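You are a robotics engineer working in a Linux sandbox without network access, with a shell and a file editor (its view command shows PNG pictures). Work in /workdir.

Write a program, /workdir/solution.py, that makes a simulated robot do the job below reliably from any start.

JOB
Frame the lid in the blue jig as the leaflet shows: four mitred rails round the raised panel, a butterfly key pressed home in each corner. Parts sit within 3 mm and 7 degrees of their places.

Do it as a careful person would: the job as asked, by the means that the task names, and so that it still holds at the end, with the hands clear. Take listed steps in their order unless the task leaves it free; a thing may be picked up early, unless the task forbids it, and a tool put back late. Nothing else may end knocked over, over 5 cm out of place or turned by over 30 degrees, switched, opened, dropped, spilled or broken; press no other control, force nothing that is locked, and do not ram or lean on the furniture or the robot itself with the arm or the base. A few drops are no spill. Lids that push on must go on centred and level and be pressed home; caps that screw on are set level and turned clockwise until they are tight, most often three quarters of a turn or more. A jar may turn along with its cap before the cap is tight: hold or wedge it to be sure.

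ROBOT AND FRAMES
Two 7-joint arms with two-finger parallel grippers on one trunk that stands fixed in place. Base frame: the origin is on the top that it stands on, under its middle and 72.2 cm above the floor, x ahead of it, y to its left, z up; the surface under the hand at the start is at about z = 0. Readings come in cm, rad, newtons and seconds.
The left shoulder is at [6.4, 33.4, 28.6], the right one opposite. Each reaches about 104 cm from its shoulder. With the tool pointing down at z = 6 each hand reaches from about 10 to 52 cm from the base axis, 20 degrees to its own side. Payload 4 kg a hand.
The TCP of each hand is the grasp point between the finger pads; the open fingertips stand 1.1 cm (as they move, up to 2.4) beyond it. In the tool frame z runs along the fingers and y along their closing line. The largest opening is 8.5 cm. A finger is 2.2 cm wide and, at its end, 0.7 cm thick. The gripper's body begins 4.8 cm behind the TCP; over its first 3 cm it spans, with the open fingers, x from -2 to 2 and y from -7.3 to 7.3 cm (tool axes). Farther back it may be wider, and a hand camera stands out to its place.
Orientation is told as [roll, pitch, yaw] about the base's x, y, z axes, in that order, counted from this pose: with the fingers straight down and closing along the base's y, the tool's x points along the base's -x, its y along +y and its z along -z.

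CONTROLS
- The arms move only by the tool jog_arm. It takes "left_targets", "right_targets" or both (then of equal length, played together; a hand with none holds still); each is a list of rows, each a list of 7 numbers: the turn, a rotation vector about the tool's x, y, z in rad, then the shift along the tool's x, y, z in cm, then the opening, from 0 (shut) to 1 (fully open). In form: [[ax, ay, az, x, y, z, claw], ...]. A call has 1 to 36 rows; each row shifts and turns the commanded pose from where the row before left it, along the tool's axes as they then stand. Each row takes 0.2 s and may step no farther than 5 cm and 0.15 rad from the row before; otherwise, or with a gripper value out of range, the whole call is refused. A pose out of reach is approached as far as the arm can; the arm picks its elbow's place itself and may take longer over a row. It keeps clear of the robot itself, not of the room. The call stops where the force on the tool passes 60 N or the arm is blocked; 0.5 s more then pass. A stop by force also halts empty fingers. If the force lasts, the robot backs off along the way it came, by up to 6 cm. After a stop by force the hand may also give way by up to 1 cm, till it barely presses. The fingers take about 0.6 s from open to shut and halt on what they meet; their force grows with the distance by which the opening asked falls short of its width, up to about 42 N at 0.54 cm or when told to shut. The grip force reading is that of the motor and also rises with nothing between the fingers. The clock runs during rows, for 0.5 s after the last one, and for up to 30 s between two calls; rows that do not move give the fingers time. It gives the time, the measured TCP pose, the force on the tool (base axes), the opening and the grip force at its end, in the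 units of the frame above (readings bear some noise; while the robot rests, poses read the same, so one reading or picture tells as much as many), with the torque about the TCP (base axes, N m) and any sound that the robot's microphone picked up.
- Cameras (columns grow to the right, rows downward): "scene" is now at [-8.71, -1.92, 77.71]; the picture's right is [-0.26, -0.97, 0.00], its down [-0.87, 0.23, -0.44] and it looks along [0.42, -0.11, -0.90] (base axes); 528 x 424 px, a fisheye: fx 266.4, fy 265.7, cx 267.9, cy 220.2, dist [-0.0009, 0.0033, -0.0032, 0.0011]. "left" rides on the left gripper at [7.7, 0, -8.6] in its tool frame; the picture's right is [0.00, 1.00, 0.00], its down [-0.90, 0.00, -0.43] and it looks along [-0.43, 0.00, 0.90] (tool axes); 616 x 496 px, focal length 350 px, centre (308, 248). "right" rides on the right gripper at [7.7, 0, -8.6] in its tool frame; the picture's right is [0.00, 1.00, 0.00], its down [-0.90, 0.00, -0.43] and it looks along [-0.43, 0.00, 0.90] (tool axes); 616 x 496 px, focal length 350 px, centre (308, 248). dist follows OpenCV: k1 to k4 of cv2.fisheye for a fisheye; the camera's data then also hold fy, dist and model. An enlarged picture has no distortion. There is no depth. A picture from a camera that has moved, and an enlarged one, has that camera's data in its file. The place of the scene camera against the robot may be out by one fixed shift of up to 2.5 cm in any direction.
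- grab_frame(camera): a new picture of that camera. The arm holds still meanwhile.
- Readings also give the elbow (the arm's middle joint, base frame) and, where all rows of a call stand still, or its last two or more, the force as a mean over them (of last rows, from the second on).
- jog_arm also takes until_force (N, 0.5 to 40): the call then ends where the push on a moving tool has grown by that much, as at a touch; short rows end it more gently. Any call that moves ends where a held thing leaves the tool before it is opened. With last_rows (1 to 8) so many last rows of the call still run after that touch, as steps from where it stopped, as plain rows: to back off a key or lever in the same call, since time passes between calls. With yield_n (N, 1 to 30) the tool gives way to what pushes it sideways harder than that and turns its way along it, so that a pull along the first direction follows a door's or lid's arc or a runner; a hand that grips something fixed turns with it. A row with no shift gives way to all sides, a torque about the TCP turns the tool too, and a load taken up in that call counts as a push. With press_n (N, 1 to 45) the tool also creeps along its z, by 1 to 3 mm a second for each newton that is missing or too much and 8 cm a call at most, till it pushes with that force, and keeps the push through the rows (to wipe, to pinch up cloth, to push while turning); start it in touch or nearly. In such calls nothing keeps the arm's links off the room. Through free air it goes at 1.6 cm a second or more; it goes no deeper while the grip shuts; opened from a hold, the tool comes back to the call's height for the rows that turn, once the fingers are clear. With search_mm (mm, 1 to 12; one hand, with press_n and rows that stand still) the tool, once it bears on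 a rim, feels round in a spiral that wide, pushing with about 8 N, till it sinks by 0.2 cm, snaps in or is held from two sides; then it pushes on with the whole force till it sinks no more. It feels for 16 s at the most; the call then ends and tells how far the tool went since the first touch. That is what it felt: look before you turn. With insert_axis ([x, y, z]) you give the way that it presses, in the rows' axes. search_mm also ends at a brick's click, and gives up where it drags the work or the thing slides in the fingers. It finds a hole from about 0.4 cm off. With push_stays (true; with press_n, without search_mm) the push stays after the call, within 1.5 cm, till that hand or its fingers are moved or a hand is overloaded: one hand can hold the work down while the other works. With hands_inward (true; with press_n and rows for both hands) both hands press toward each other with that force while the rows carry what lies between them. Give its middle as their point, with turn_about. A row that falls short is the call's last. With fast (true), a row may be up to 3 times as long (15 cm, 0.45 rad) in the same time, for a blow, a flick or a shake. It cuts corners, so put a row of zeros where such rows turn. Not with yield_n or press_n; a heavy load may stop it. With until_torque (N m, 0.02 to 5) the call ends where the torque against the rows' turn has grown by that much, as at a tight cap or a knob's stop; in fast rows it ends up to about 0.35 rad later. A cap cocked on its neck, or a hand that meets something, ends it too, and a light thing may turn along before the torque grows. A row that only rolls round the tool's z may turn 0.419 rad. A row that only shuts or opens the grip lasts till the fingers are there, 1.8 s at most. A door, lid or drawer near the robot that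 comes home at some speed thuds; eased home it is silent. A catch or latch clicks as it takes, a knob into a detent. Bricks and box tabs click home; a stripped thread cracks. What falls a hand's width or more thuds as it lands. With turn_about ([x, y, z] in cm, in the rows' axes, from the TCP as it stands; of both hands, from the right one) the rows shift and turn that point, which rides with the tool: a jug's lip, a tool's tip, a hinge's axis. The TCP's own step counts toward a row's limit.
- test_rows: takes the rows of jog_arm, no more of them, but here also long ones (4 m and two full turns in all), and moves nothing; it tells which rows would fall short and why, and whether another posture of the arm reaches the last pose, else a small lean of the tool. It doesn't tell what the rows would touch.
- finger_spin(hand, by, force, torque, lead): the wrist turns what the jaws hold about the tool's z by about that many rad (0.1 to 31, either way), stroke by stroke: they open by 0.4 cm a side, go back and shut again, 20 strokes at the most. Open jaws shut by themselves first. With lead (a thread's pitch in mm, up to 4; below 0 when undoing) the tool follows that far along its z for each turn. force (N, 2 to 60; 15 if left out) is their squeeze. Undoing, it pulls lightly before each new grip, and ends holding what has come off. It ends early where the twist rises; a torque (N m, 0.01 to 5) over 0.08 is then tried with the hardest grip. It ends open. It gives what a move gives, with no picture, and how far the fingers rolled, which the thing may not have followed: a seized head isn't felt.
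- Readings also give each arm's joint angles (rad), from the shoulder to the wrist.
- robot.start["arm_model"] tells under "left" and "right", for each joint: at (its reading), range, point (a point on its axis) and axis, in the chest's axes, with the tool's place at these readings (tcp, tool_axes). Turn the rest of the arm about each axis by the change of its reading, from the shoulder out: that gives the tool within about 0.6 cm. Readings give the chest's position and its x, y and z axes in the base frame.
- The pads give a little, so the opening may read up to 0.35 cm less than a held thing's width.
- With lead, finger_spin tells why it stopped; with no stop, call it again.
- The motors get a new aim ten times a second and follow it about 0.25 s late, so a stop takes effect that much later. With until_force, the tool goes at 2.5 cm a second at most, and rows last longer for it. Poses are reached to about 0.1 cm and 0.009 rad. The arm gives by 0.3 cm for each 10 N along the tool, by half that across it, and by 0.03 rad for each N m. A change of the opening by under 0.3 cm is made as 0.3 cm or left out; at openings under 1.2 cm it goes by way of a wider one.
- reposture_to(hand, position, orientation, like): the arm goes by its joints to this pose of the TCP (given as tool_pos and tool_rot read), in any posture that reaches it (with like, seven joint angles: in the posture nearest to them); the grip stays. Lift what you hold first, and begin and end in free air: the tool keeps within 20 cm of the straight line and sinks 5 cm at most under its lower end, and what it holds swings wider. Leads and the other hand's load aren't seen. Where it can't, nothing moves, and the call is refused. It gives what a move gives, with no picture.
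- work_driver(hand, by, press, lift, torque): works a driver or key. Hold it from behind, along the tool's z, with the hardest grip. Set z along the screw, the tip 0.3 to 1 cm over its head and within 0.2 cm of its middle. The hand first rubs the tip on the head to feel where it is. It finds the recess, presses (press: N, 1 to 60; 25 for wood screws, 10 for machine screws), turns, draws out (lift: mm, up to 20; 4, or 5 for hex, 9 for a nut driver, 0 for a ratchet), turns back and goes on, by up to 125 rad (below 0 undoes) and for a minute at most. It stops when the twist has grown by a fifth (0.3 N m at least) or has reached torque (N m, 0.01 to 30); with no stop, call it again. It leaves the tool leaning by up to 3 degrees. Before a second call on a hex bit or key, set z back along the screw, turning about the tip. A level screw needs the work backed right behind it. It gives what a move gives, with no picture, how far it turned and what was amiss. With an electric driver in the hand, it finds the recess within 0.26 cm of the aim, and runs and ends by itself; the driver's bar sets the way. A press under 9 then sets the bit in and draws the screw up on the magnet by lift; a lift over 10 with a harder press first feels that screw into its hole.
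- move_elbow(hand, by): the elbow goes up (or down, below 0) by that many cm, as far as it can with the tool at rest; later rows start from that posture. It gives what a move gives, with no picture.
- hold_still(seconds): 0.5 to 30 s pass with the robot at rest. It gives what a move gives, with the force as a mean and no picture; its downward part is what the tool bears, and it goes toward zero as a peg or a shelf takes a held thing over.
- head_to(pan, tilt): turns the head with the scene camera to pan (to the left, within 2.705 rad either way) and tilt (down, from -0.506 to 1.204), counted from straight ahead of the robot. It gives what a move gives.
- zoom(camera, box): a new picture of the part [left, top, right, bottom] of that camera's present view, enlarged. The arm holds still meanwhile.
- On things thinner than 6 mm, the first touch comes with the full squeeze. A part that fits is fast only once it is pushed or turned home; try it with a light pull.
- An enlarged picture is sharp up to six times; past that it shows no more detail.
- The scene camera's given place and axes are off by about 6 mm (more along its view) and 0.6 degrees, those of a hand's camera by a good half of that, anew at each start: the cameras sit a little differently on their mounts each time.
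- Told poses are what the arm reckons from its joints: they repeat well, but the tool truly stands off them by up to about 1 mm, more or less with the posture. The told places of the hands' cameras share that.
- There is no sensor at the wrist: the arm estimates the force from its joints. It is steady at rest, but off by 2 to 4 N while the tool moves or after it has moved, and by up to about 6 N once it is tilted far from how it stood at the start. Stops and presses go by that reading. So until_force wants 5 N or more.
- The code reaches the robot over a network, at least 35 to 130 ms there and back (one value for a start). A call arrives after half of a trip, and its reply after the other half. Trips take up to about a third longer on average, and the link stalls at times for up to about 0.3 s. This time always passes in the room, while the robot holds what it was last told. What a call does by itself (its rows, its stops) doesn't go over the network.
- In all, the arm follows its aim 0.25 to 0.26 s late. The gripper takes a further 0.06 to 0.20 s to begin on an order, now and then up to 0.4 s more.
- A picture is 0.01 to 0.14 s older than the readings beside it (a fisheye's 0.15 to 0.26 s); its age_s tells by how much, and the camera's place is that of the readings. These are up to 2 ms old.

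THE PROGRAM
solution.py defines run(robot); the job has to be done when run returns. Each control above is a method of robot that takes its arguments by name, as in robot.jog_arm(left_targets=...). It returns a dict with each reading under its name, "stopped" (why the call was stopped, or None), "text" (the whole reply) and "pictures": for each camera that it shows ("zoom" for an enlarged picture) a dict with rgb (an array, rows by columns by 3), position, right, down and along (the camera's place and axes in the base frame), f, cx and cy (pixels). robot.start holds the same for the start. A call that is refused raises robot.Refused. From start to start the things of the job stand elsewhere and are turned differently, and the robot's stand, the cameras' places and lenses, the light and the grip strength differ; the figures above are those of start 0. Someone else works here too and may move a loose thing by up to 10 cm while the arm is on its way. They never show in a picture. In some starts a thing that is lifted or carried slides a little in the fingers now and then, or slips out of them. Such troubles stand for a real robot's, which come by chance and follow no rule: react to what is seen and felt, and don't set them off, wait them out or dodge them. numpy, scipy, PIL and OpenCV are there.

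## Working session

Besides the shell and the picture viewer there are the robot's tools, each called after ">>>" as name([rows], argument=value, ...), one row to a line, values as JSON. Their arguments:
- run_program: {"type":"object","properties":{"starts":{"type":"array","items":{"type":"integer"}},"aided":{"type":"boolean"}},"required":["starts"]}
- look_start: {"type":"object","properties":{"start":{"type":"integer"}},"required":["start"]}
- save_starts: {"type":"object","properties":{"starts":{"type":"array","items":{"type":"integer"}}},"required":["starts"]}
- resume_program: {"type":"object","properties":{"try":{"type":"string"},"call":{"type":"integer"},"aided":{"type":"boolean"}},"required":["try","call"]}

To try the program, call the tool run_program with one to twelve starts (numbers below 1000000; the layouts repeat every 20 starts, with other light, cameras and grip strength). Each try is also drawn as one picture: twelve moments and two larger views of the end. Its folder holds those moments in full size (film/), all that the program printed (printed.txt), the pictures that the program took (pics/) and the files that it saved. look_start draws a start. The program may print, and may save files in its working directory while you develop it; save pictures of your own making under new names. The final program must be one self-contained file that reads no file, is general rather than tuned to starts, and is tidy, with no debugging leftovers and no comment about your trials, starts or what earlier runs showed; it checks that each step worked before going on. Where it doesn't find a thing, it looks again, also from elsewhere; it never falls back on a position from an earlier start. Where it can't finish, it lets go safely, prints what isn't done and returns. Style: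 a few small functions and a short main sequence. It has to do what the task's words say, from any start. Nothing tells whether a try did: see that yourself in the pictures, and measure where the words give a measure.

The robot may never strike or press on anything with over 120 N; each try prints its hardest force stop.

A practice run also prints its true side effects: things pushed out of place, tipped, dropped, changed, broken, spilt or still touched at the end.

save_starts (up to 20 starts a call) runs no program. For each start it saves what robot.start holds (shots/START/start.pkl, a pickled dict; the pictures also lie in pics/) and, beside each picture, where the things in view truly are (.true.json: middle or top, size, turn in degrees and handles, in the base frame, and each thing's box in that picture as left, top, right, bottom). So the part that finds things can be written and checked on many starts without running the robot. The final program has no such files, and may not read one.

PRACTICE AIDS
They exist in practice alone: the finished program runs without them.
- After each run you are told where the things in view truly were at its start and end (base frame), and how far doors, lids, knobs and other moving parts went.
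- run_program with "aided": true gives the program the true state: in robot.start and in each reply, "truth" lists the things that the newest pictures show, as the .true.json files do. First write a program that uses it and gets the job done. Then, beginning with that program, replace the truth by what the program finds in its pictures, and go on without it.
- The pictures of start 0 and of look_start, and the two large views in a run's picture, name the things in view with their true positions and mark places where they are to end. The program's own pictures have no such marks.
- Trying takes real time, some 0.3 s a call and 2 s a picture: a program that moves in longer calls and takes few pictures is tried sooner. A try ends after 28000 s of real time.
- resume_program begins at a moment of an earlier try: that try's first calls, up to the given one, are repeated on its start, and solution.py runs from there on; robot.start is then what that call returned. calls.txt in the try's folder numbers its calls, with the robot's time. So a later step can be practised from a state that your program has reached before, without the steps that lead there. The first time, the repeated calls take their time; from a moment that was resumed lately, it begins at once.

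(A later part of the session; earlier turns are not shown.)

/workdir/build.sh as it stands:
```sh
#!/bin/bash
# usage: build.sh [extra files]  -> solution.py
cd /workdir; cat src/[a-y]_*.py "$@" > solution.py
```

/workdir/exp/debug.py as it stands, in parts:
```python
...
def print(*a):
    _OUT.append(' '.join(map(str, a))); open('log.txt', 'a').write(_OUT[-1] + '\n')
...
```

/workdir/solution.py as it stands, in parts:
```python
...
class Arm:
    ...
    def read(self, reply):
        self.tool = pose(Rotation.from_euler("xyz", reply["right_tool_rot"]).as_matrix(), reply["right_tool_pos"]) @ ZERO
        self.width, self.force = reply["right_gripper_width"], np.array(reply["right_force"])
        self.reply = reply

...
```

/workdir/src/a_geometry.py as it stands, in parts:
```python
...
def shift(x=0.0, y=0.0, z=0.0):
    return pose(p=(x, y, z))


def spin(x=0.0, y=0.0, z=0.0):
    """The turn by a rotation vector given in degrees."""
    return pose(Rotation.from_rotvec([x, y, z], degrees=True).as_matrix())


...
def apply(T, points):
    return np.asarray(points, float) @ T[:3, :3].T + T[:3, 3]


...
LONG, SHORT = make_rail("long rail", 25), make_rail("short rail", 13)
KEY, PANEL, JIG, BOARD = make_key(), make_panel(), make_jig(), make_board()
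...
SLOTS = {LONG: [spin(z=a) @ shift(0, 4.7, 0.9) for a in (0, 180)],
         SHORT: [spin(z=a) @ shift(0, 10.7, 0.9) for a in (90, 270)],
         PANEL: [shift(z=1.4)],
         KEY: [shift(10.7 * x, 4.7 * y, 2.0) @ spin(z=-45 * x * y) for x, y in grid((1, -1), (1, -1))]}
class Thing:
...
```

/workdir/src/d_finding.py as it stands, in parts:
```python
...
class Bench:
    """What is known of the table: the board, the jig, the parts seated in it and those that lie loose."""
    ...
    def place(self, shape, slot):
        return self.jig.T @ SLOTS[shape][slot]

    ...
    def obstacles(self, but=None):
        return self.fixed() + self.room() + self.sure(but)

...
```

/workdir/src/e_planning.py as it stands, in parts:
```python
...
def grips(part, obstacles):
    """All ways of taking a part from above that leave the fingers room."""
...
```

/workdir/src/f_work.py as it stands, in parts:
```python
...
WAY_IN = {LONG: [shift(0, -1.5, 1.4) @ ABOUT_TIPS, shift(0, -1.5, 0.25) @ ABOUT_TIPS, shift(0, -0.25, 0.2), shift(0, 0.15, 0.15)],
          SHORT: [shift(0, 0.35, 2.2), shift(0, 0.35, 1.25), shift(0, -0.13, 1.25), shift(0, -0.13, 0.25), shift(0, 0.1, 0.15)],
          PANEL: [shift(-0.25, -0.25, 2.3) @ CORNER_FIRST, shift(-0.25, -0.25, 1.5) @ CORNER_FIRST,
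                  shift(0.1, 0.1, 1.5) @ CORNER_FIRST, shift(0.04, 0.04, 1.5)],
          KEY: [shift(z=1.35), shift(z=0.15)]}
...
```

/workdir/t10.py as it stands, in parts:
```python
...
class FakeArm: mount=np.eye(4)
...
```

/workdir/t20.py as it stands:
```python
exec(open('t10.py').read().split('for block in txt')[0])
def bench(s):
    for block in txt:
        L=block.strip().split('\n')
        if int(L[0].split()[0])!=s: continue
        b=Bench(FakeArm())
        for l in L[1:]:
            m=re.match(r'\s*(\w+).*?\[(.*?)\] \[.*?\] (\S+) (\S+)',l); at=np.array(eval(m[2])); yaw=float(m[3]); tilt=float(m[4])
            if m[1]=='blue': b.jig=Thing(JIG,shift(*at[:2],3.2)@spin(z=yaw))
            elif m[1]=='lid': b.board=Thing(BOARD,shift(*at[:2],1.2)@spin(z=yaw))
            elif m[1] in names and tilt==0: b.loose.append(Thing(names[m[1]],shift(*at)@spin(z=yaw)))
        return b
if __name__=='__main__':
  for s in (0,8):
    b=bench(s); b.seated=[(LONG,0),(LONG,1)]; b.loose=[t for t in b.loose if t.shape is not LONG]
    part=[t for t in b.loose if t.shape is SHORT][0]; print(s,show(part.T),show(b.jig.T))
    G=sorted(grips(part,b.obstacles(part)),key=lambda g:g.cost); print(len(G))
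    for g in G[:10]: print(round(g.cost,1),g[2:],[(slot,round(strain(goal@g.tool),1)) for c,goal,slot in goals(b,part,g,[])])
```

```bash
cd /workdir; grep "blue framing" view/tab.txt | awk '{print $4,$5,$10}' | tr '\n' ';'; echo; grep "lid parts" view/tab.txt | awk '{print $4,$5,$10}' | tr '\n' ';'; cat > t21.py <<'E'
from t20 import *
rng=np.random.default_rng(int(sys.argv[1]))
for n in range(40):
    b=Bench(FakeArm()); x,y=rng.uniform(33,45),rng.uniform(-32,-19)
    b.board=Thing(BOARD,shift(39.2,-25.8,1.2)@spin(z=-45))
    # keep the jig on the board
    v=apply(inv(b.board.T),(x,y,0))
    if abs(v[1])>8: continue
    yaw=rng.uniform(-180,180); b.jig=Thing(JIG,shift(x,y,3.2)@spin(z=yaw)); out=[]
    for shape in SLOTS:
        for slot in range(len(SLOTS[shape])):
            part=Thing(shape,b.place(shape,slot)@shift(z=0 if shape in(LONG,SHORT) else WAY_IN[shape][-1][2,3]+.2))
            c=min([(g.cost,g.pitch,g.offset) for g in grips(part,b.obstacles()) if g.up==2 and g.across==(shape is not KEY)],default=(99,0,0))
            if c[0]>6: out.append((shape.name,slot,round(c[0]),c[1:]))
            b.seated.append((shape,slot))
    print(round(x),round(y),round(yaw),out)
E
python t21.py 0 | grep -v "\[\]"
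```

```text
[37.4, -26.5, -148.0;[33.6, -31.5, -45.0;[40.7, -24.4, -45.0;[39.1, -24.8, 44.0;[40.7, -24.4, -45.0;[43.8, -27.8, 48.0;[39.1, -22.8, 46.0;[40.7, -24.4, -45.0;[37.1, -27.9, -45.0;[40.7, -24.4, -45.0;[39.9, -21.0, 36.0;[44.2, -27.9, -45.0;[42.9, -31.3, -7.0;[38.3, -27.0, 127.0;[40.7, -24.4, -45.0;[40.7, -24.4, -45.0;[42.1, -24.2, 8.0;[40.7, -24.4, -45.0;[44.2, -27.9, -45.0;[37.1, -27.9, -45.0;
[39.2, -25.8, -45.0;[35.7, -29.4, -45.0;[42.8, -22.3, -45.0;[46.3, -25.8, -45.0;[42.8, -22.3, -45.0;[42.8, -22.3, -45.0;[42.8, -22.3, -45.0;[42.8, -22.3, -45.0;[39.2, -25.8, -45.0;[42.8, -22.3, -45.0;[42.8, -22.3, -45.0;[46.3, -25.8, -45.0;[39.2, -25.8, -45.0;[39.2, -25.8, -45.0;[42.8, -22.3, -45.0;[42.8, -22.3, -45.0;[42.8, -22.3, -45.0;[42.8, -22.3, -45.0;[46.3, -25.8, -45.0;[39.2, -25.8, -45.0;37 -27 -170 [('short rail', 1, 10, (-32, 0))]
34 -21 -156 [('short rail', 1, 11, (-32, 0))]
```

```bash
cd /workdir; ./build.sh exp/debug.py; python -c "import ast;ast.parse(open('solution.py').read())"; cp -r src src_v3
```

```text
(no output)
```

>>> run_program(starts=[21,22,24,25,28,30])

```text
start 21: the program ran to its end; ended at 616 s after 323 calls; force stops 0; side effects: none; picture: runs/031_start21/film.png
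truly, at the start (base frame, cm): blue framing jig middle [33.6, -31.5, 2.7], turned -45.0 degrees; long mitred rail middle [19.2, -16.8, 2.1], turned 45.0 degrees; short mitred rail middle [4.8, -10.9, 2.1], turned 45.0 degrees; long mitred rail middle [14.1, -11.7, 2.1], turned 45.0 degrees; short mitred rail middle [20.9, 3.5, 2.1], turned -143.0 degrees; raised pine panel middle [47.4, -48.1, 2.6], turned 45.0 degrees; maple butterfly key middle [44.6, -65.5, 0.7], turned -32.0 degrees; maple butterfly key middle [45.1, -61.0, 2.4], turned 121.0 degrees; maple butterfly key middle [59.4, -44.7, 2.4], turned 86.0 degrees; maple butterfly key middle [59.3, -51.7, 2.4], turned -157.0 degrees; framed lid leaflet middle [55.1, -9.9, 13.3], turned -45.0 degrees; lid parts board middle [35.7, -29.4, 0.6], turned -45.0 degrees
truly, at the end (base frame, cm): blue framing jig middle [33.6, -31.5, 2.7], turned -45.0 degrees; long mitred rail middle [37.0, -28.2, 4.1], turned 135.0 degrees; short mitred rail middle [26.1, -23.9, 4.1], turned -135.0 degrees; long mitred rail middle [30.3, -34.8, 4.1], turned -45.0 degrees; short mitred rail middle [41.2, -39.0, 4.1], turned 45.0 degrees; raised pine panel middle [33.6, -31.5, 4.6], turned 135.0 degrees; maple butterfly key middle [44.6, -35.7, 5.2], turned 90.0 degrees; maple butterfly key middle [29.4, -20.6, 5.2], turned -179.0 degrees; maple butterfly key middle [22.7, -27.3, 5.2], turned 90.0 degrees; maple butterfly key middle [37.9, -42.4, 5.2], turned -180.0 degrees; lid parts board middle [35.7, -29.4, 0.6], turned -45.0 degrees; framed lid leaflet middle [55.1, -9.9, 13.3], turned -45.0 degrees
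Trying again: the panel has moved
The lid is framed.
calls 323 pics 79 real s 955 cpu 67 {'reposture_to': 61, 'jog_arm': 712, 'grab_frame': 77, 'move_elbow': 3, 'z reach: 0 surveys: 2

start 22: the program ran to its end; ended at 819 s after 410 calls; force stops 0; side effects: none; picture: runs/031_start22/film.png
truly, at the start (base frame, cm): blue framing jig middle [40.7, -24.4, 2.7], turned -45.0 degrees; long mitred rail middle [26.3, -9.8, 2.1], turned 45.0 degrees; short mitred rail middle [11.9, -3.8, 2.1], turned 45.0 degrees; long mitred rail middle [21.2, -4.7, 2.1], turned 45.0 degrees; short mitred rail middle [29.6, 13.4, 2.1], turned -38.0 degrees; raised pine panel middle [54.4, -41.0, 2.6], turned 45.0 degrees; maple butterfly key middle [63.9, -56.7, 2.4], turned -111.0 degrees; maple butterfly key middle [51.4, -56.9, 1.2], turned -75.0 degrees; maple butterfly key middle [70.8, -45.3, 2.4], turned 54.0 degrees; maple butterfly key middle [66.5, -39.8, 2.4], turned -175.0 degrees; framed lid leaflet middle [62.7, -3.4, 13.3], turned -45.0 degrees; lid parts board middle [42.8, -22.3, 0.6], turned -45.0 degrees
truly, at the end (base frame, cm): blue framing jig middle [40.7, -24.4, 2.7], turned -45.0 degrees; long mitred rail middle [44.0, -21.1, 4.1], turned 135.0 degrees; short mitred rail middle [48.3, -32.0, 4.1], turned 45.0 degrees; long mitred rail middle [37.3, -27.7, 4.1], turned -45.0 degrees; short mitred rail middle [33.1, -16.8, 4.1], turned -135.0 degrees; raised pine panel middle [40.7, -24.4, 4.6], turned -45.0 degrees; maple butterfly key middle [36.4, -13.5, 5.2], turned 0.0 degrees; maple butterfly key middle [44.9, -35.3, 5.2], turned 180.0 degrees; maple butterfly key middle [29.7, -20.1, 5.2], turned 90.0 degrees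; maple butterfly key middle [51.6, -28.6, 5.2], turned -90.0 degrees; lid parts board middle [42.8, -22.3, 0.6], turned -45.0 degrees; framed lid leaflet middle [62.7, -3.4, 13.3], turned -45.0 degrees
Trying again: the long rail slipped out
Trying again: the long rail didn't go in
Trying again: the long rail has moved
Trying again: the short rail slipped out
Trying again: the short rail didn't go in
The lid is framed.
calls 410 pics 102 real s 1208 cpu 93 {'reposture_to': 137, 'jog_arm': 834, 'grab_frame': 119, 'move_elbow': 1 reach: 0 surveys: 6

start 24: the program ran to its end; ended at 607 s after 324 calls; force stops 0; side effects: none; picture: runs/031_start24/film.png
truly, at the start (base frame, cm): blue framing jig middle [40.7, -24.4, 2.7], turned -45.0 degrees; long mitred rail middle [26.3, -9.8, 2.1], turned 45.0 degrees; short mitred rail middle [11.9, -3.8, 2.1], turned 45.0 degrees; long mitred rail middle [21.2, -4.7, 2.1], turned 45.0 degrees; short mitred rail middle [26.2, 15.2, 2.1], turned -116.0 degrees; raised pine panel middle [54.4, -41.0, 2.6], turned 45.0 degrees; maple butterfly key middle [63.7, -62.0, 1.2], turned -81.0 degrees; maple butterfly key middle [55.0, -51.5, 2.4], turned -18.0 degrees; maple butterfly key middle [64.3, -40.4, 2.4], turned 107.0 degrees; maple butterfly key middle [72.5, -44.3, 2.4], turned 37.0 degrees; framed lid leaflet middle [62.2, -2.8, 13.3], turned -45.0 degrees; lid parts board middle [42.8, -22.3, 0.6], turned -45.0 degrees
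truly, at the end (base frame, cm): blue framing jig middle [40.7, -24.4, 2.7], turned -45.0 degrees; long mitred rail middle [44.0, -21.1, 4.1], turned 135.0 degrees; short mitred rail middle [48.3, -32.0, 4.1], turned 45.0 degrees; long mitred rail middle [37.4, -27.7, 4.1], turned -45.0 degrees; short mitred rail middle [33.1, -16.8, 4.1], turned -135.0 degrees; raised pine panel middle [40.7, -24.4, 4.6], turned -45.0 degrees; maple butterfly key middle [45.0, -35.3, 5.2], turned 0.0 degrees; maple butterfly key middle [51.6, -28.7, 5.2], turned -90.0 degrees; maple butterfly key middle [36.5, -13.5, 5.2], turned 180.0 degrees; maple butterfly key middle [29.8, -20.1, 5.2], turned 90.0 degrees; lid parts board middle [42.8, -22.3, 0.6], turned -45.0 degrees; framed lid leaflet middle [62.2, -2.8, 13.3], turned -45.0 degrees
Trying again: the short rail didn't go in
Trying again: the short rail has moved
The lid is framed.
calls 324 pics 79 real s 982 cpu 63 {'reposture_to': 80, 'jog_arm': 707, 'grab_frame': 86, 'move_elbow': 5, 'z reach: 0 surveys: 3

start 25: the program ran to its end; ended at 558 s after 302 calls; force stops 0; side effects: none; picture: runs/031_start25/film.png
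truly, at the start (base frame, cm): blue framing jig middle [43.8, -27.8, 2.7], turned 48.0 degrees; long mitred rail middle [26.3, -9.8, 2.1], turned 45.0 degrees; short mitred rail middle [11.9, -3.8, 2.1], turned 45.0 degrees; long mitred rail middle [21.2, -4.7, 2.1], turned 45.0 degrees; short mitred rail middle [23.2, 7.5, 2.1], turned 45.0 degrees; raised pine panel middle [49.0, -46.0, 2.6], turned -144.0 degrees; maple butterfly key middle [54.6, -55.4, 2.4], turned -43.0 degrees; maple butterfly key middle [56.3, -51.9, 2.4], turned -63.0 degrees; maple butterfly key middle [67.4, -38.6, 2.4], turned 157.0 degrees; maple butterfly key middle [62.8, -42.6, 2.4], turned 86.0 degrees; framed lid leaflet middle [61.3, -2.4, 13.3], turned -45.0 degrees; lid parts board middle [42.8, -22.3, 0.6], turned -45.0 degrees
truly, at the end (base frame, cm): blue framing jig middle [43.8, -27.8, 2.7], turned 48.0 degrees; long mitred rail middle [40.3, -24.6, 4.1], turned -132.0 degrees; short mitred rail middle [50.9, -19.8, 4.1], turned 138.0 degrees; long mitred rail middle [47.3, -30.9, 4.1], turned 48.0 degrees; short mitred rail middle [36.7, -35.7, 4.1], turned -42.0 degrees; raised pine panel middle [43.8, -27.8, 4.6], turned -132.0 degrees; maple butterfly key middle [33.2, -32.6, 5.2], turned -88.0 degrees; maple butterfly key middle [54.4, -22.9, 5.2], turned -87.0 degrees; maple butterfly key middle [40.2, -38.9, 5.2], turned 3.0 degrees; maple butterfly key middle [47.4, -16.7, 5.2], turned -177.0 degrees; lid parts board middle [42.8, -22.3, 0.6], turned -45.0 degrees; framed lid leaflet middle [61.3, -2.4, 13.3], turned -45.0 degrees
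Trying again: the key didn't go in
The lid is framed.
calls 302 pics 73 real s 925 cpu 54 {'reposture_to': 57, 'jog_arm': 698, 'grab_frame': 69, 'move_elbow': 2, 'z reach: 0 surveys: 2

start 28: the program ran to its end; ended at 566 s after 308 calls; force stops 0; side effects: none; picture: runs/031_start28/film.png
truly, at the start (base frame, cm): blue framing jig middle [37.1, -27.9, 2.7], turned -45.0 degrees; long mitred rail middle [23.4, -12.4, 2.1], turned -142.0 degrees; short mitred rail middle [8.3, -7.4, 2.1], turned 45.0 degrees; long mitred rail middle [17.7, -8.2, 2.1], turned 45.0 degrees; short mitred rail middle [23.1, 13.6, 2.0], turned 3.0 degrees; raised pine panel middle [50.9, -44.6, 2.6], turned 45.0 degrees; maple butterfly key middle [59.0, -57.4, 2.4], turned 10.0 degrees; maple butterfly key middle [59.9, -63.7, 1.2], turned 47.0 degrees; maple butterfly key middle [69.0, -50.4, 2.4], turned 18.0 degrees; maple butterfly key middle [58.9, -45.2, 2.4], turned 116.0 degrees; framed lid leaflet middle [58.7, -6.4, 13.3], turned -45.0 degrees; lid parts board middle [39.2, -25.8, 0.6], turned -45.0 degrees
truly, at the end (base frame, cm): blue framing jig middle [37.1, -27.9, 2.7], turned -45.0 degrees; long mitred rail middle [40.5, -24.6, 4.1], turned 135.0 degrees; short mitred rail middle [29.5, -20.4, 4.1], turned -135.0 degrees; long mitred rail middle [33.8, -31.3, 4.1], turned -45.0 degrees; short mitred rail middle [44.7, -35.5, 4.1], turned 45.0 degrees; raised pine panel middle [37.1, -27.9, 4.6], turned -45.0 degrees; maple butterfly key middle [26.2, -23.7, 5.2], turned 90.0 degrees; maple butterfly key middle [48.1, -32.1, 5.2], turned 90.0 degrees; maple butterfly key middle [32.9, -17.0, 5.2], turned 180.0 degrees; maple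 butterfly key middle [41.4, -38.8, 5.2], turned 180.0 degrees; lid parts board middle [39.2, -25.8, 0.6], turned -45.0 degrees; framed lid leaflet middle [58.7, -6.4, 13.3], turned -45.0 degrees
Trying again: a place to look from wasn't reached
The lid is framed.
calls 308 pics 71 real s 931 cpu 58 {'reposture_to': 58, 'jog_arm': 686, 'grab_frame': 83, 'move_elbow': 4, 'z reach: 10 surveys: 2

start 30: the program ran to its end; ended at 1274 s after 620 calls; force stops 0; side effects: none; picture: runs/031_start30/film.png
truly, at the start (base frame, cm): blue framing jig middle [39.9, -21.0, 2.7], turned 36.0 degrees; long mitred rail middle [26.3, -9.8, 2.1], turned 45.0 degrees; short mitred rail middle [11.9, -3.8, 2.1], turned 45.0 degrees; long mitred rail middle [21.2, -4.7, 2.1], turned 45.0 degrees; short mitred rail middle [27.7, 15.1, 2.1], turned -25.0 degrees; raised pine panel middle [46.9, -40.4, 2.6], turned -141.0 degrees; maple butterfly key middle [69.7, -58.6, 1.2], turned 50.0 degrees; maple butterfly key middle [58.3, -56.2, 2.4], turned -4.0 degrees; maple butterfly key middle [69.1, -37.7, 2.4], turned -178.0 degrees; maple butterfly key middle [69.8, -51.7, 2.4], turned 165.0 degrees; framed lid leaflet middle [61.4, -2.0, 13.3], turned -45.0 degrees; lid parts board middle [42.8, -22.3, 0.6], turned -45.0 degrees
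truly, at the end (base frame, cm): blue framing jig middle [40.0, -21.0, 2.7], turned 36.0 degrees; long mitred rail middle [42.8, -24.8, 4.1], turned 36.0 degrees; short mitred rail middle [31.4, -27.4, 4.1], turned -54.0 degrees; long mitred rail middle [37.2, -17.2, 4.1], turned -144.0 degrees; short mitred rail middle [48.6, -14.7, 4.1], turned 126.0 degrees; raised pine panel middle [40.0, -21.0, 4.6], turned -144.0 degrees; maple butterfly key middle [34.1, -31.1, 5.2], turned 172.0 degrees; maple butterfly key middle [45.8, -10.9, 5.2], turned 171.0 degrees; maple butterfly key middle [28.6, -23.6, 5.2], turned -98.0 degrees; maple butterfly key middle [51.4, -18.5, 5.2], turned 81.0 degrees; lid parts board middle [42.8, -22.3, 0.6], turned -45.0 degrees; framed lid leaflet middle [61.4, -2.0, 13.3], turned -45.0 degrees
Trying again: the long rail has moved
Trying again: the short rail slipped out
Trying again: the short rail slipped out
Trying again: the short rail slipped out
Trying again: the short rail slipped out
Trying again: the short rail slipped out
469 TROUBLE absent panel
The lid is framed.
calls 620 pics 159 real s 1992 cpu 172 {'reposture_to': 187, 'jog_arm': 1421, 'grab_frame': 184, 'move_elbow': reach: 0 surveys: 8
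```

```bash
cd /workdir; f=$(find runs/031_start30 -name log.txt); grep -vE " (step|sits|place|held) " $f | awk '$1>75 || /Trying/' | cut -c1-190 | head -90
```

```text
Trying again: the long rail has moved
 78 grip   3.60 3.60 37.70 [ 0.61  0.7  -0.69  2.19  0.89  0.56  1.94]
 81 load   0.77 r[ 0.01  1.57 -0.11] t[-0.023  0.037 -0.143]
 83 load   0.83 r[ 0.   -0.41 -0.07] t[ 0.044  0.027 -0.04 ]
 88 floor  r[-0.27 -0.18 -0.32] t[-0.035 -0.011  0.163] [ 0.2 -0.5  0.5] 0.10
 98 exam   short rail [12.01 -4.01  2.1 ] [0. 0. 1.] 0.78 
 98 plan   (3.60 5.20 2 1 1 -10) 0
101 pick   0.85 (0.15 0.05)
104 grip   3.60 3.60 37.60 [ 1.24  0.6  -0.04  2.16 -0.11  0.55 -0.38]
107 load   0.92 r[ 0.01 -0.03  0.05] t[-0.043 -0.07  -0.075]
109 load   0.92 r[0.01 0.01 0.05] t[-0.008  0.003 -0.007]
115 floor  r[ 0.17 -0.11  0.2 ] t[ 0.188 -0.058  0.092] [-2.3  0.5  2.2] 0.19
125 exam   short rail [27.78 14.9   2.34] [-0.02  0.    1.  ] 0.82 
125 plan   (3.60 5.20 2 1 0 0) 1
128 pick   0.75 (0.05 0.30)
131 grip   3.60 3.60 37.40 [ 0.87  0.88 -0.49  1.54  0.53  0.85  1.15]
Trying again: the short rail slipped out
144 jig    [ 39.98 -21.2    3.2 ] 36.21 0.73 r[ 0.14  0.26 -0.09] t[0.302 0.121 0.473]
144 loose  (s [32.  8.  2.] 0.89) (p [ 51. -19.   6.] 0.63) (k [ 69. -38.   2.] 0.59) (k [ 51. -35.   2.] 0.37) (k [ 58. -56.   2.] 0.82) (k [ 70. -59.   1.] 0.75)
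149 exam   short rail [32.2   8.48  2.1 ] [-0.  0.  1.] 0.77 
149 plan   (3.60 5.20 2 1 0 0) None
152 pick   0.87 (0.11 0.12)
155 grip   3.60 3.60 37.50 [ 0.79  0.8  -0.34  1.68  0.36  0.72  0.57]
157 load   0.91 r[ 0.    0.3  -0.01] t[ 0.05   0.034 -0.122]
158 park   r[-0.11 -0.42  0.03] t[ 0.048 -0.039  0.132] [ 0.6 -0.2  2.8]
165 exam   short rail [30.05  3.05  2.1 ] [0. 0. 1.] 0.70 
165 plan   (3.60 5.20 2 1 0 0) None
168 pick   0.85 (0.10 0.08)
171 grip   3.60 3.60 37.60 [ 0.7   0.74 -0.41  1.88  0.48  0.64  0.68]
173 load   0.94 r[-0.01  0.59 -0.07] t[ 0.043  0.026 -0.133]
174 park   r[-0.01 -0.19  0.26] t[ 0.062 -0.045  0.173] [-1.  -1.2  1.9]
181 exam   short rail [30.04  3.06  2.1 ] [-0.  0.  1.] 0.72 
181 plan   (3.60 5.20 2 1 1 0) None
184 pick   0.84 (0.14 0.03)
187 grip   3.60 3.60 37.90 [ 0.7   0.75 -0.45  1.86  0.52  0.66  0.61]
Trying again: the short rail slipped out
200 jig    [ 40.   -21.19   3.2 ] 36.22 0.73 r[ 0.14  0.26 -0.09] t[0.302 0.121 0.473]
200 loose  (s [30.  4.  2.] 0.86) (p [ 51. -19.   6.] 0.62) (k [ 48. -36.   2.] 0.34) (k [ 58. -56.   2.] 0.71) (k [ 70. -52.   2.] 0.78) (k [ 70. -59.   1.] 0.72)
205 exam   short rail [30.07  3.28  2.1 ] [-0.  0.  1.] 0.65 
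205 plan   (3.60 5.20 2 1 0 0) None
208 pick   0.92 (0.19 0.51)
211 grip   3.60 3.60 37.70 [ 1.21  0.7   0.32  1.89 -0.36  0.61 -1.74]
214 load   0.93 r[ 0.   -0.23 -0.02] t[-0.096  0.066 -0.088]
215 park   r[-0.   -0.23 -0.07] t[-0.112 -0.03   0.098] [-1.4 -1.3  1.2]
222 exam   short rail [28.05  5.31  2.1 ] [0. 0. 1.] 0.77 
222 plan   (3.60 5.20 2 1 0 0) None
225 pick   0.86 (0.11 0.20)
228 grip   3.60 3.60 37.70 [ 0.91  0.7  -0.2   1.87  0.24  0.58 -0.22]
230 load   0.90 r[ 0.   -0.26 -0.05] t[ 0.064  0.078 -0.102]
231 park   r[ 0.11  0.26 -0.16] t[0.129 0.042 0.123] [0.2 0.3 2.1]
238 exam   short rail [27.99  5.08  2.1 ] [0. 0. 1.] 0.81 
238 plan   (3.60 5.20 2 1 -1 0) None
241 pick   0.87 (0.11 0.30)
244 grip   3.60 3.60 37.70 [ 0.87  0.7  -0.25  1.9   0.28  0.58 -0.25]
246 load   0.93 r[0.01 0.03 0.05] t[-0.043  0.032 -0.102]
247 park   r[-0.01 -0.09 -0.04] t[0.037 0.031 0.102] [-0.7  0.1  2.6]
254 exam   short rail [27.97  5.13  2.1 ] [-0.  0.  1.] 0.76 
254 plan   (3.60 5.20 2 1 0 0) None
257 pick   0.91 (0.17 0.13)
260 grip   3.60 3.60 37.40 [ 1.13  0.69  0.13  1.87 -0.16  0.58 -1.95]
263 load   0.94 r[0.   0.36 0.01] t[-0.099  0.055 -0.11 ]
264 park   r[ 0.   -0.01  0.21] t[ 0.073 -0.093  0.091] [1.1 0.3 1. ]
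271 exam   short rail [28.07  5.2   2.1 ] [ 0. -0.  1.] 0.83 
271 plan   (3.60 5.20 2 1 -1 0) None
274 pick   0.86 (0.11 0.27)
277 grip   3.60 3.60 37.80 [ 0.71  0.74 -0.47  1.89  0.54  0.64  0.05]
279 load   0.91 r[-0.02  0.28 -0.1 ] t[ 0.137  0.057 -0.142]
280 park   r[ 0.16 -0.4  -0.11] t[ 0.019 -0.038  0.164] [0.6 2.2 1.1]
287 exam   short rail [26.    7.28  2.1 ] [-0.  0.  1.] 0.72 
287 plan   (3.60 5.20 2 1 0 0) None
290 pick   0.83 (0.09 0.21)
293 grip   3.60 3.60 37.40 [ 0.86  0.75 -0.37  1.82  0.41  0.66 -0.43]
295 load   0.92 r[-0.    0.63 -0.02] t[ 0.076  0.003 -0.109]
296 park   r[-0.29 -0.12 -0.09] t[0.008 0.048 0.129] [ 0.2 -0.9  0.6]
303 exam   short rail [26.06  7.22  2.1 ] [0. 0. 1.] 0.78 
303 plan   (3.60 5.20 2 1 0 0) None
307 pick   0.90 (0.18 0.13)
310 grip   3.60 3.60 38.10 [ 1.11  0.7   0.01  1.84 -0.03  0.6  -0.55]
312 load   0.91 r[-0.03  0.14 -0.18] t[-0.088  0.066 -0.08 ]
313 park   r[0.37 0.03 0.11] t[-0.042 -0.014  0.091] [ 1.  -0.2  0. ]
320 exam   short rail [27.98  5.11  2.1 ] [-0.  0.  1.] 0.80 
320 plan   (3.60 5.20 2 1 0 0) None
323 pick   0.84 (0.10 0.20)
326 grip   3.60 3.60 37.80 [ 0.88  0.71 -0.24  1.87  0.28  0.6   0.28]
328 load   0.93 r[-0.    0.08 -0.  ] t[ 0.133  0.043 -0.112]
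329 park   r[-0.   -0.08  0.12] t[ 0.06  -0.071  0.122] [ 0.6 -1.3  0.4]
336 exam   short rail [26.09  7.16  2.1 ] [ 0. -0.  1.] 0.80 
336 plan   (3.60 5.20 2 1 0 0) None
339 pick   0.90 (0.15 0.11)
342 grip   3.60 3.60 37.70 [ 1.12  0.7   0.01  1.84 -0.02  0.6  -0.57]
```

```bash
cd /workdir; f=$(find runs/031_start30 -name log.txt); grep -E "loose|Trying|plan|TROUBLE|floor|exam   panel| jig " $f | cut -c1-200 | awk '$1<145 || $1>340 || /Trying/'; ls $(dirname $f) | grep -E "^n(0[0-9][0-9]|1[0-4][0-9])" | tr '\n' ' '
```

```text
 21 jig    [ 39.98 -21.18   3.2 ] 36.28 0.85 r[ 0.14  0.26 -0.09] t[0.302 0.121 0.473]
 21 loose  (l [21. -5.  2.] 0.89) (l [ 26. -10.   2.] 0.85) (s [12. -4.  2.] 0.88) (s [28. 15.  2.] 0.74) (p [ 47. -41.   3.] 0.47) (k [ 58. -56.   2.] 0.68) (k [ 70. -59.   1.] 0.69) (k [ 70. -52.   
 26 plan   (3.60 5.20 2 1 4 0) 1
Trying again: the long rail has moved
 41 jig    [ 39.99 -21.2    3.2 ] 36.23 0.77 r[ 0.14  0.26 -0.09] t[0.302 0.121 0.473]
 41 loose  (l [ 26. -10.   2.] 0.87) (l [24. -0.  2.] 0.84) (s [12. -4.  2.] 0.88) (s [28. 14.  2.] 0.75) (p [ 47. -41.   3.] 0.54) (k [ 58. -56.   2.] 0.71) (k [ 70. -59.   1.] 0.68) (k [ 70. -52.   
 46 plan   (3.60 5.20 2 1 4 0) 1
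 61 floor  r[-0.17 -0.18  0.08] t[ 0.086 -0.011  0.095] [-2.9  0.1  1.4] 0.27
 71 plan   (3.60 5.20 2 1 4 0) 0
 88 floor  r[-0.27 -0.18 -0.32] t[-0.035 -0.011  0.163] [ 0.2 -0.5  0.5] 0.10
 98 plan   (3.60 5.20 2 1 1 -10) 0
115 floor  r[ 0.17 -0.11  0.2 ] t[ 0.188 -0.058  0.092] [-2.3  0.5  2.2] 0.19
125 plan   (3.60 5.20 2 1 0 0) 1
Trying again: the short rail slipped out
144 jig    [ 39.98 -21.2    3.2 ] 36.21 0.73 r[ 0.14  0.26 -0.09] t[0.302 0.121 0.473]
144 loose  (s [32.  8.  2.] 0.89) (p [ 51. -19.   6.] 0.63) (k [ 69. -38.   2.] 0.59) (k [ 51. -35.   2.] 0.37) (k [ 58. -56.   2.] 0.82) (k [ 70. -59.   1.] 0.75)
Trying again: the short rail slipped out
353 plan   (3.60 5.20 2 1 0 0) None
Trying again: the short rail slipped out
372 jig    [ 39.98 -21.19   3.2 ] 36.22 0.71 r[ 0.14  0.26 -0.09] t[0.302 0.121 0.473]
372 loose  (s [28.  5.  2.] 0.89) (p [ 51. -19.   6.] 0.62) (k [ 58. -56.   2.] 0.77) (k [ 70. -52.   2.] 0.74) (k [ 70. -59.   1.] 0.71)
377 plan   (3.60 5.20 2 1 -1 0) None
Trying again: the short rail slipped out
396 jig    [ 40.   -21.17   3.2 ] 36.26 0.77 r[ 0.14  0.26 -0.09] t[0.302 0.121 0.473]
396 loose  (s [28.  5.  2.] 0.89) (p [ 51. -19.   6.] 0.62) (k [ 58. -56.   2.] 0.69) (k [ 70. -59.   1.] 0.72) (k [ 70. -52.   2.] 0.78)
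401 plan   (3.60 5.20 2 1 0 0) None
Trying again: the short rail slipped out
420 jig    [ 40.01 -21.22   3.2 ] 36.23 0.73 r[ 0.14  0.26 -0.09] t[0.302 0.121 0.473]
420 loose  (s [28.  5.  2.] 0.86) (p [ 51. -19.   6.] 0.62) (k [ 52. -35.   2.] 0.33) (k [ 58. -56.   2.] 0.73) (k [ 70. -52.   2.] 0.79) (k [ 70. -59.   1.] 0.71)
425 plan   (3.60 5.20 2 1 1 0) None
441 plan   (3.60 5.20 2 1 -1 45) 1
459 floor  r[-0.1   0.04  0.01] t[ 0.004 -0.026  0.045] [-3.5  1.8  1.1] -0.12
469 exam   panel [ 51.1  -21.12   7.85] [-0.  1.  0.] 0.18 
469 TROUBLE absent panel
478 jig    [ 39.99 -21.2    3.2 ] 36.21 0.72 r[ 0.14  0.26 -0.09] t[0.302 0.121 0.473]
478 loose  (p [ 47. -41.   3.] 0.54) (k [ 69. -38.   2.] 0.56) (k [ 58. -56.   2.] 0.79) (k [ 70. -59.   1.] 0.72) (k [ 70. -52.   2.] 0.72)
483 exam   panel [ 46.85 -40.49   2.6 ] [ 0. -0.  1.] 0.57 
483 plan   (5.70 7.30 2 1 1.50 0) 0
498 floor  r[ 0.11 -0.16  0.15] t[0.054 0.017 1.512] [-1.6  0.1  1.5] -0.02
510 plan   (2.40 4.00 2 0 0.00 0) 0
525 floor  r[ 0.04 -0.12  0.18] t[-0.137  0.004  0.056] [-2.7  0.7  2.6] 0.20
537 plan   (2.40 4.00 2 0 0.00 0) 1
552 floor  r[-0.   -0.01 -0.  ] t[-0.021  0.067 -0.085] [-2.4 -0.7  7.2] 0.09
564 plan   (2.40 4.00 2 0 0.00 0) 3
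579 floor  r[-0.16  0.1   0.  ] t[-0.026  0.114  0.106] [-0.3  0.4  1.4] 0.47
591 plan   (2.40 4.00 2 0 0.00 0) 2
606 floor  r[0.01 0.11 0.62] t[-0.088  0.043  0.019] [-0.2 -0.4  1.4] 0.28
n026_000exam.jpg n029_001pick.jpg n046_002exam.jpg n049_003pick.jpg n054_004load.jpg n054_005place.jpg n056_006load.jpg n071_007exam.jpg n075_008pick.jpg n081_009load.jpg n081_010place.jpg n083_011load.jpg n098_012exam.jpg n101_013pick.jpg n107_014load.jpg n107_015place.jpg n109_016load.jpg n125_017exam.jpg n128_018pick.jpg n149_019exam.jpg 
```

View /workdir/runs/031_start30/film.png

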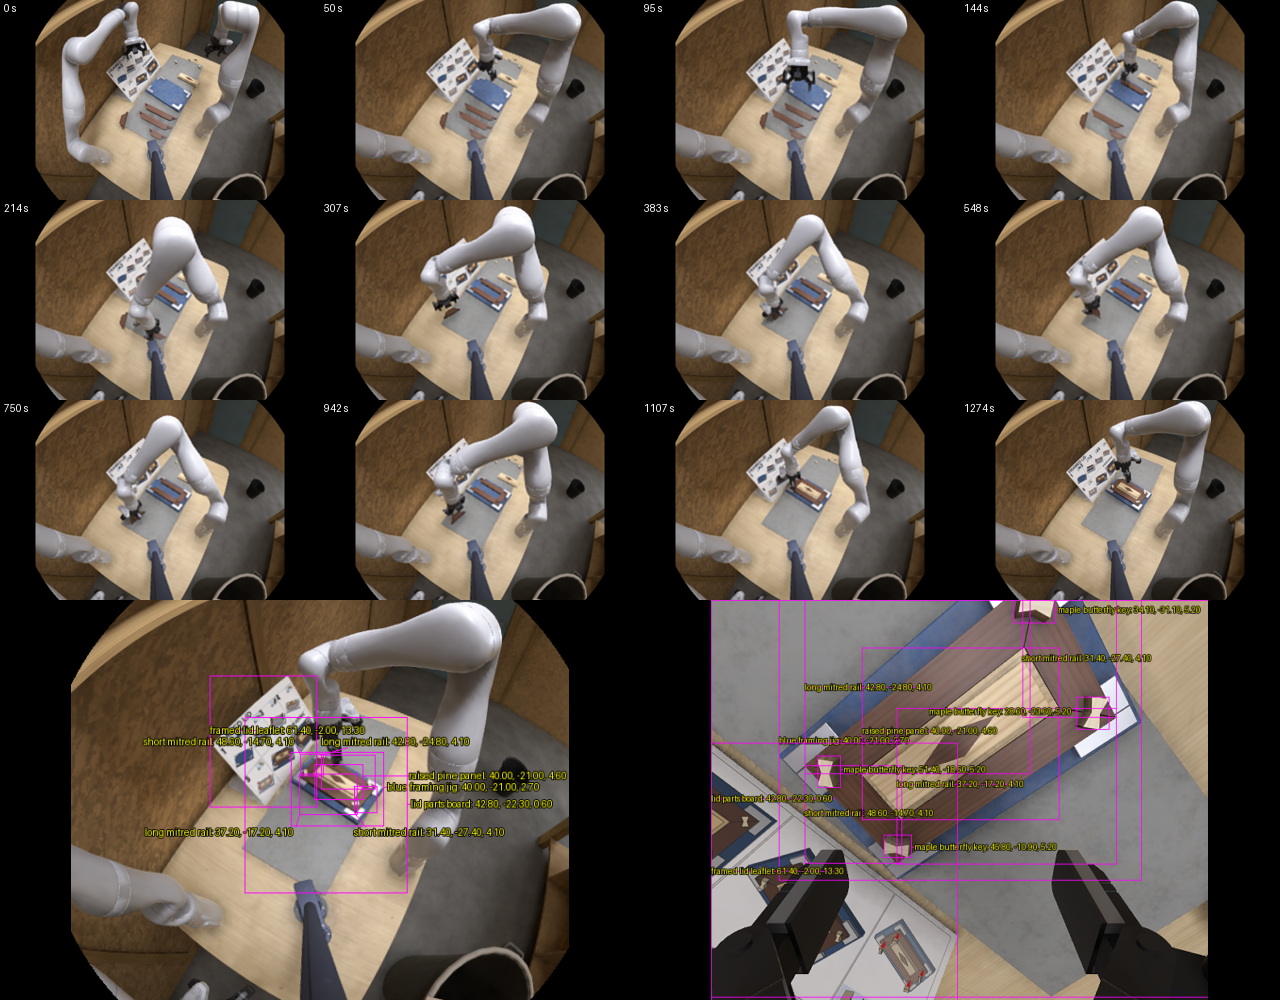

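```bash
cd /workdir; for s in 22 24 25; do echo == $s; f=$(find runs/031_start$s -name log.txt); grep -B11 -A4 "didn't go in" $f | cut -c1-170; done
```

```text
== 22
 50 plan   (3.60 5.20 2 1 4 0) 1
 53 pick   0.73 (0.15 0.03)
 56 grip   3.61 3.60 22.60 [ 0.74  0.59 -0.14  2.17  0.21  0.39 -0.27]
 58 load   0.89 r[-0.01 -0.88 -0.05] t[-0.132 -0.096 -0.032]
 58 place  0.80 r[-0.    0.   -0.01] t[-0.075  0.041  0.   ]
 60 load   0.91 r[-0.   -4.32  0.03] t[ 0.143 -0.004 -0.076]
 61 step   True r[-0.11 -0.22  6.18] t[ 0.207 -1.498  1.467] [0.2 0.8 1.2]
 62 step   False r[0.05 0.02 6.11] t[ 0.201 -1.484  0.991] [-0.2  0.5  0.4]
 63 step   False r[0.05 0.02 3.88] t[ 0.119 -1.151  0.991] [-2.2 -0.2  3.6]
 64 step   False r[-0.07  0.08  1.83] t[ 0.128 -1.218  1.007] [-0.3  1.3  4. ]
 65 floor  r[-0.13  0.13  1.72] t[ 0.113 -1.213  1.004] [1.  0.8 1.1] 1.04
Trying again: the long rail didn't go in
 79 jig    [ 40.73 -24.18   3.2 ] -44.95 0.80 r[-0.01 -0.16 -0.04] t[ 0.271 -0.004  0.014]
 79 loose  (l [ 50. -12.   2.] 0.84) (l [ 30. -18.   5.] 0.69) (s [12. -4.  2.] 0.87) (s [30. 14.  2.] 0.81) (p [ 55. -40.   3.] 0.74) (k [ 67. -39.   2.] 0.56) (k [ 71. 
 84 exam   long rail [ 29.54 -18.74   5.  ] [ 0.06 -0.06  1.  ] 0.89 
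 84 plan   (3.60 5.20 2 1 4 0) 1
--
209 pick   0.90 (0.09 0.06)
212 grip   3.61 3.60 23.00 [ 1.2   0.6  -0.09  2.14 -0.07  0.55 -0.44]
215 load   0.96 r[-0.01  2.66 -0.02] t[-0.128 -0.051  0.109]
215 place  0.84 r[-0.    0.   -0.01] t[-0.117  0.046 -0.   ]
217 load   0.95 r[0.   0.04 0.02] t[-0.001  0.01  -0.023]
218 step   True r[-0.17  0.33 -0.32] t[-0.144  0.293  2.226] [-1.   0.5  0.9]
219 step   True r[-0.22 -0.07 -0.33] t[-0.089  0.291  1.257] [ 0.1 -0.1  0.2]
220 step   True r[ 0.22 -0.19 -0.57] t[0.042 0.115 1.35 ] [ 2.1 -4.5 -0.9]
221 step   True r[ 0.17  0.1  -0.36] t[ 0.217 -0.008  0.512] [-2.1 -4.4  3.5]
222 step   True r[ 0.   -0.02 -0.22] t[0.207 0.004 0.425] [-3.7 -2.3  3.1]
223 floor  r[ 0.22 -0.02 -0.35] t[0.185 0.001 0.365] [-1.9 -0.6  1.1] 0.49
Trying again: the short rail didn't go in
238 jig    [ 40.73 -24.17   3.2 ] -44.96 0.78 r[-0.01 -0.16 -0.04] t[ 0.271 -0.004  0.014]
238 loose  (s [28.  6.  2.] 0.89) (p [ 54. -41.   3.] 0.80) (k [ 71. -45.   2.] 0.68) (k [ 64. -57.   2.] 0.72) (k [ 52. -57.   1.] 0.72) (k [ 67. -39.   2.] 0.78)
243 exam   short rail [28.06  5.86  2.1 ] [ 0. -0.  1.] 0.85 
243 plan   (3.60 5.20 2 1 0 0) 1
== 24
 80 pick   0.89 (0.04 0.11)
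 83 grip   3.59 3.60 33.60 [ 1.12  0.61 -0.2   2.14  0.06  0.55 -0.57]
 86 load   0.93 r[-0.   -0.25 -0.04] t[-0.002 -0.153 -0.007]
 86 place  0.83 r[-0.  0. -0.] t[-0.152 -0.01  -0.   ]
 88 load   0.92 r[-0.    0.09 -0.03] t[-0.006  0.01  -0.025]
 89 step   True r[-0.17  0.09 -0.21] t[-0.074  0.403  2.338] [ 0.3 -0.3  0.7]
 90 step   True r[-0.17  0.09 -0.21] t[-0.032  0.361  1.258] [ 0.5 -0.8  1.6]
 91 step   True r[ 0.11  0.04 -0.39] t[0.019 0.132 1.389] [ 1.8 -4.3  0.1]
 92 step   False r[ 0.11  0.32 -0.5 ] t[0.074 0.066 0.602] [-1.6 -3.6  6.5]
 93 step   True r[-0.01 -0.31 -0.12] t[0.151 0.043 0.358] [-6.3 -4.6  8.9]
 94 floor  r[ 0.22 -0.48 -0.08] t[0.129 0.023 0.352] [-2.  -1.2  2.5] 0.42
Trying again: the short rail didn't go in
108 jig    [ 40.56 -24.32   3.2 ] -45.03 0.88 r[ 0.16 -0.    0.14] t[-0.037 -0.092  0.192]
108 loose  (s [24. -8.  2.] 0.89) (s [26. 15.  2.] 0.87) (p [ 54. -41.   3.] 0.70) (k [ 55. -51.   2.] 0.67) (k [ 72. -44.   2.] 0.64) (k [ 64. -40.   2.] 0.83) (k [ 64. 
113 exam   short rail [23.51 -7.58  2.1 ] [ 0. -0.  1.] 0.85 
113 plan   (3.60 5.20 2 1 0 0) 1
== 25
212 plan   (2.40 4.00 2 0 0.00 0) 3
215 pick   0.69 (0.08 1.27)
218 grip   2.39 2.40 34.00 [-0.52  0.83 -0.15  1.51  0.15  0.82  1.14]
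219 held   0.70 r[ 0.  0. -0.] t[-0.02  -0.046  0.   ]
222 load   0.69 r[ 0.   -0.01  0.  ] t[-0.001  0.03  -0.309]
222 place  0.81 r[-0. -0.  0.] t[ 0.018  0.033 -0.   ]
224 load   0.68 r[-0.   -0.01 -0.  ] t[-0.002  0.005 -0.063]
225 step   True r[0.01 0.39 0.11] t[-0.024  0.008  1.354] [0.1 0.  2.9]
226 step   False r[-0.11  0.39  0.1 ] t[-0.045 -0.005  1.354] [-1.1 -0.1  2.3]
227 search r[ 0.24 -0.01 -0.41] t[-0.098 -0.15   0.374] [0.6 0.8 2.8]
228 floor  r[ 0.24 -0.01 -0.41] t[-0.098 -0.15   0.384] [0.6 1.  2.3] 0.25
Trying again: the key didn't go in
242 jig    [ 43.75 -27.7    3.2 ] 48.10 0.72 r[-0.03  0.04  0.03] t[ 0.254 -0.093 -0.385]
242 loose  (k [ 51. -48.   2.] 0.61) (k [ 67. -38.   2.] 0.65)
247 exam   key [ 67.45 -38.56   2.4 ] [-0. -0.  1.] 0.79 
247 plan   (2.40 4.00 2 0 0.00 0) 3
```

```bash
cd /workdir; f=$(find runs/031_start28 -name log.txt); grep -B14 -A8 "wasn't reached" $f | cut -c1-230
```

```text
 76 exam   short rail [ 8.35 -7.51  2.1 ] [ 0. -0.  1.] 0.81 
 76 plan   (3.60 5.20 2 1 2 -45) None
 80 pick   0.78 (0.29 0.68)
 83 grip   3.60 3.60 29.20 [ 1.01  0.94 -0.18  1.75 -0.14  1.2  -0.3 ]
 86 load   0.92 r[-0.01 -0.03 -0.  ] t[-0.109 -0.054 -0.088]
 87 park   r[ 0.29 -0.01 -0.21] t[-0.073 -0.115  0.151] [ 1.6 -0.9 -0.7]
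 91 !! reach: row 1 (row 1: the arm would meet the robot's body; short by 1.5 cm and 0.0 rad) [1.773, 0.986, 0.368, 1.503, 0.133, 1.351, 0.56]
 92 !! reach: row 1 (row 1: the arm would meet the other arm; short by 1.6 cm and 0.0 rad) [1.773, 0.988, 0.368, 1.503, 0.133, 1.351, 0.56]
 93 !! reach: row 1 (row 1: the arm would meet the other arm; short by 1.7 cm and 0.0 rad) [1.773, 0.986, 0.368, 1.503, 0.133, 1.351, 0.56]
 94 !! reach: row 1 (row 1: the arm would meet the other arm; short by 1.7 cm and 0.0 rad) [1.773, 0.986, 0.368, 1.503, 0.133, 1.351, 0.56]
 95 !! reach: row 1 (row 1: the arm would meet the other arm; short by 1.7 cm and 0.0 rad) [1.773, 0.986, 0.368, 1.503, 0.133, 1.351, 0.56]
 96 !! reach: row 1 (row 1: the arm would meet the other arm; short by 1.7 cm and 0.0 rad) [1.773, 0.986, 0.368, 1.503, 0.133, 1.351, 0.56]
 97 !! reach: row 1 (row 1: the arm would meet the other arm; short by 1.7 cm and 0.0 rad) [1.773, 0.986, 0.368, 1.503, 0.133, 1.351, 0.56]
 98 !! reach: row 1 (row 1: the arm would meet the other arm; short by 1.7 cm and 0.0 rad) [1.773, 0.986, 0.368, 1.503, 0.133, 1.351, 0.56]
Trying again: a place to look from wasn't reached
100 !! reach: row 1 (row 1: the arm would meet the robot's body; short by 1.0 cm and 0.0 rad) [1.773, 0.986, 0.368, 1.503, 0.133, 1.351, 0.56]
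102 !! reach: row 1 (row 1: the arm would meet the other arm; short by 2.7 cm and 0.0 rad) [1.773, 0.986, 0.368, 1.503, 0.133, 1.351, 0.56]
110 jig    [ 37.06 -28.01   3.2 ] -45.04 0.79 r[-0.21 -0.14  0.22] t[-0.441 -0.233  0.179]
110 loose  (s [20. -2.  2.] 0.91) (s [23. 13.  2.] 0.77) (p [ 51. -45.   3.] 0.70) (k [ 69. -50.   2.] 0.67) (k [ 59. -58.   2.] 0.64) (k [ 60. -64.   1.] 0.76) (k [ 59. -45.   2.] 0.73)
115 exam   short rail [23.24 13.44  1.8 ] [0.22 0.21 0.95] 0.82 
115 plan   (3.60 5.20 2 1 0 0) 1
118 pick   0.74 (0.12 0.14)
121 grip   3.60 3.60 30.30 [ 1.22  0.96  0.12  1.29 -0.2   1.2  -0.95]
```

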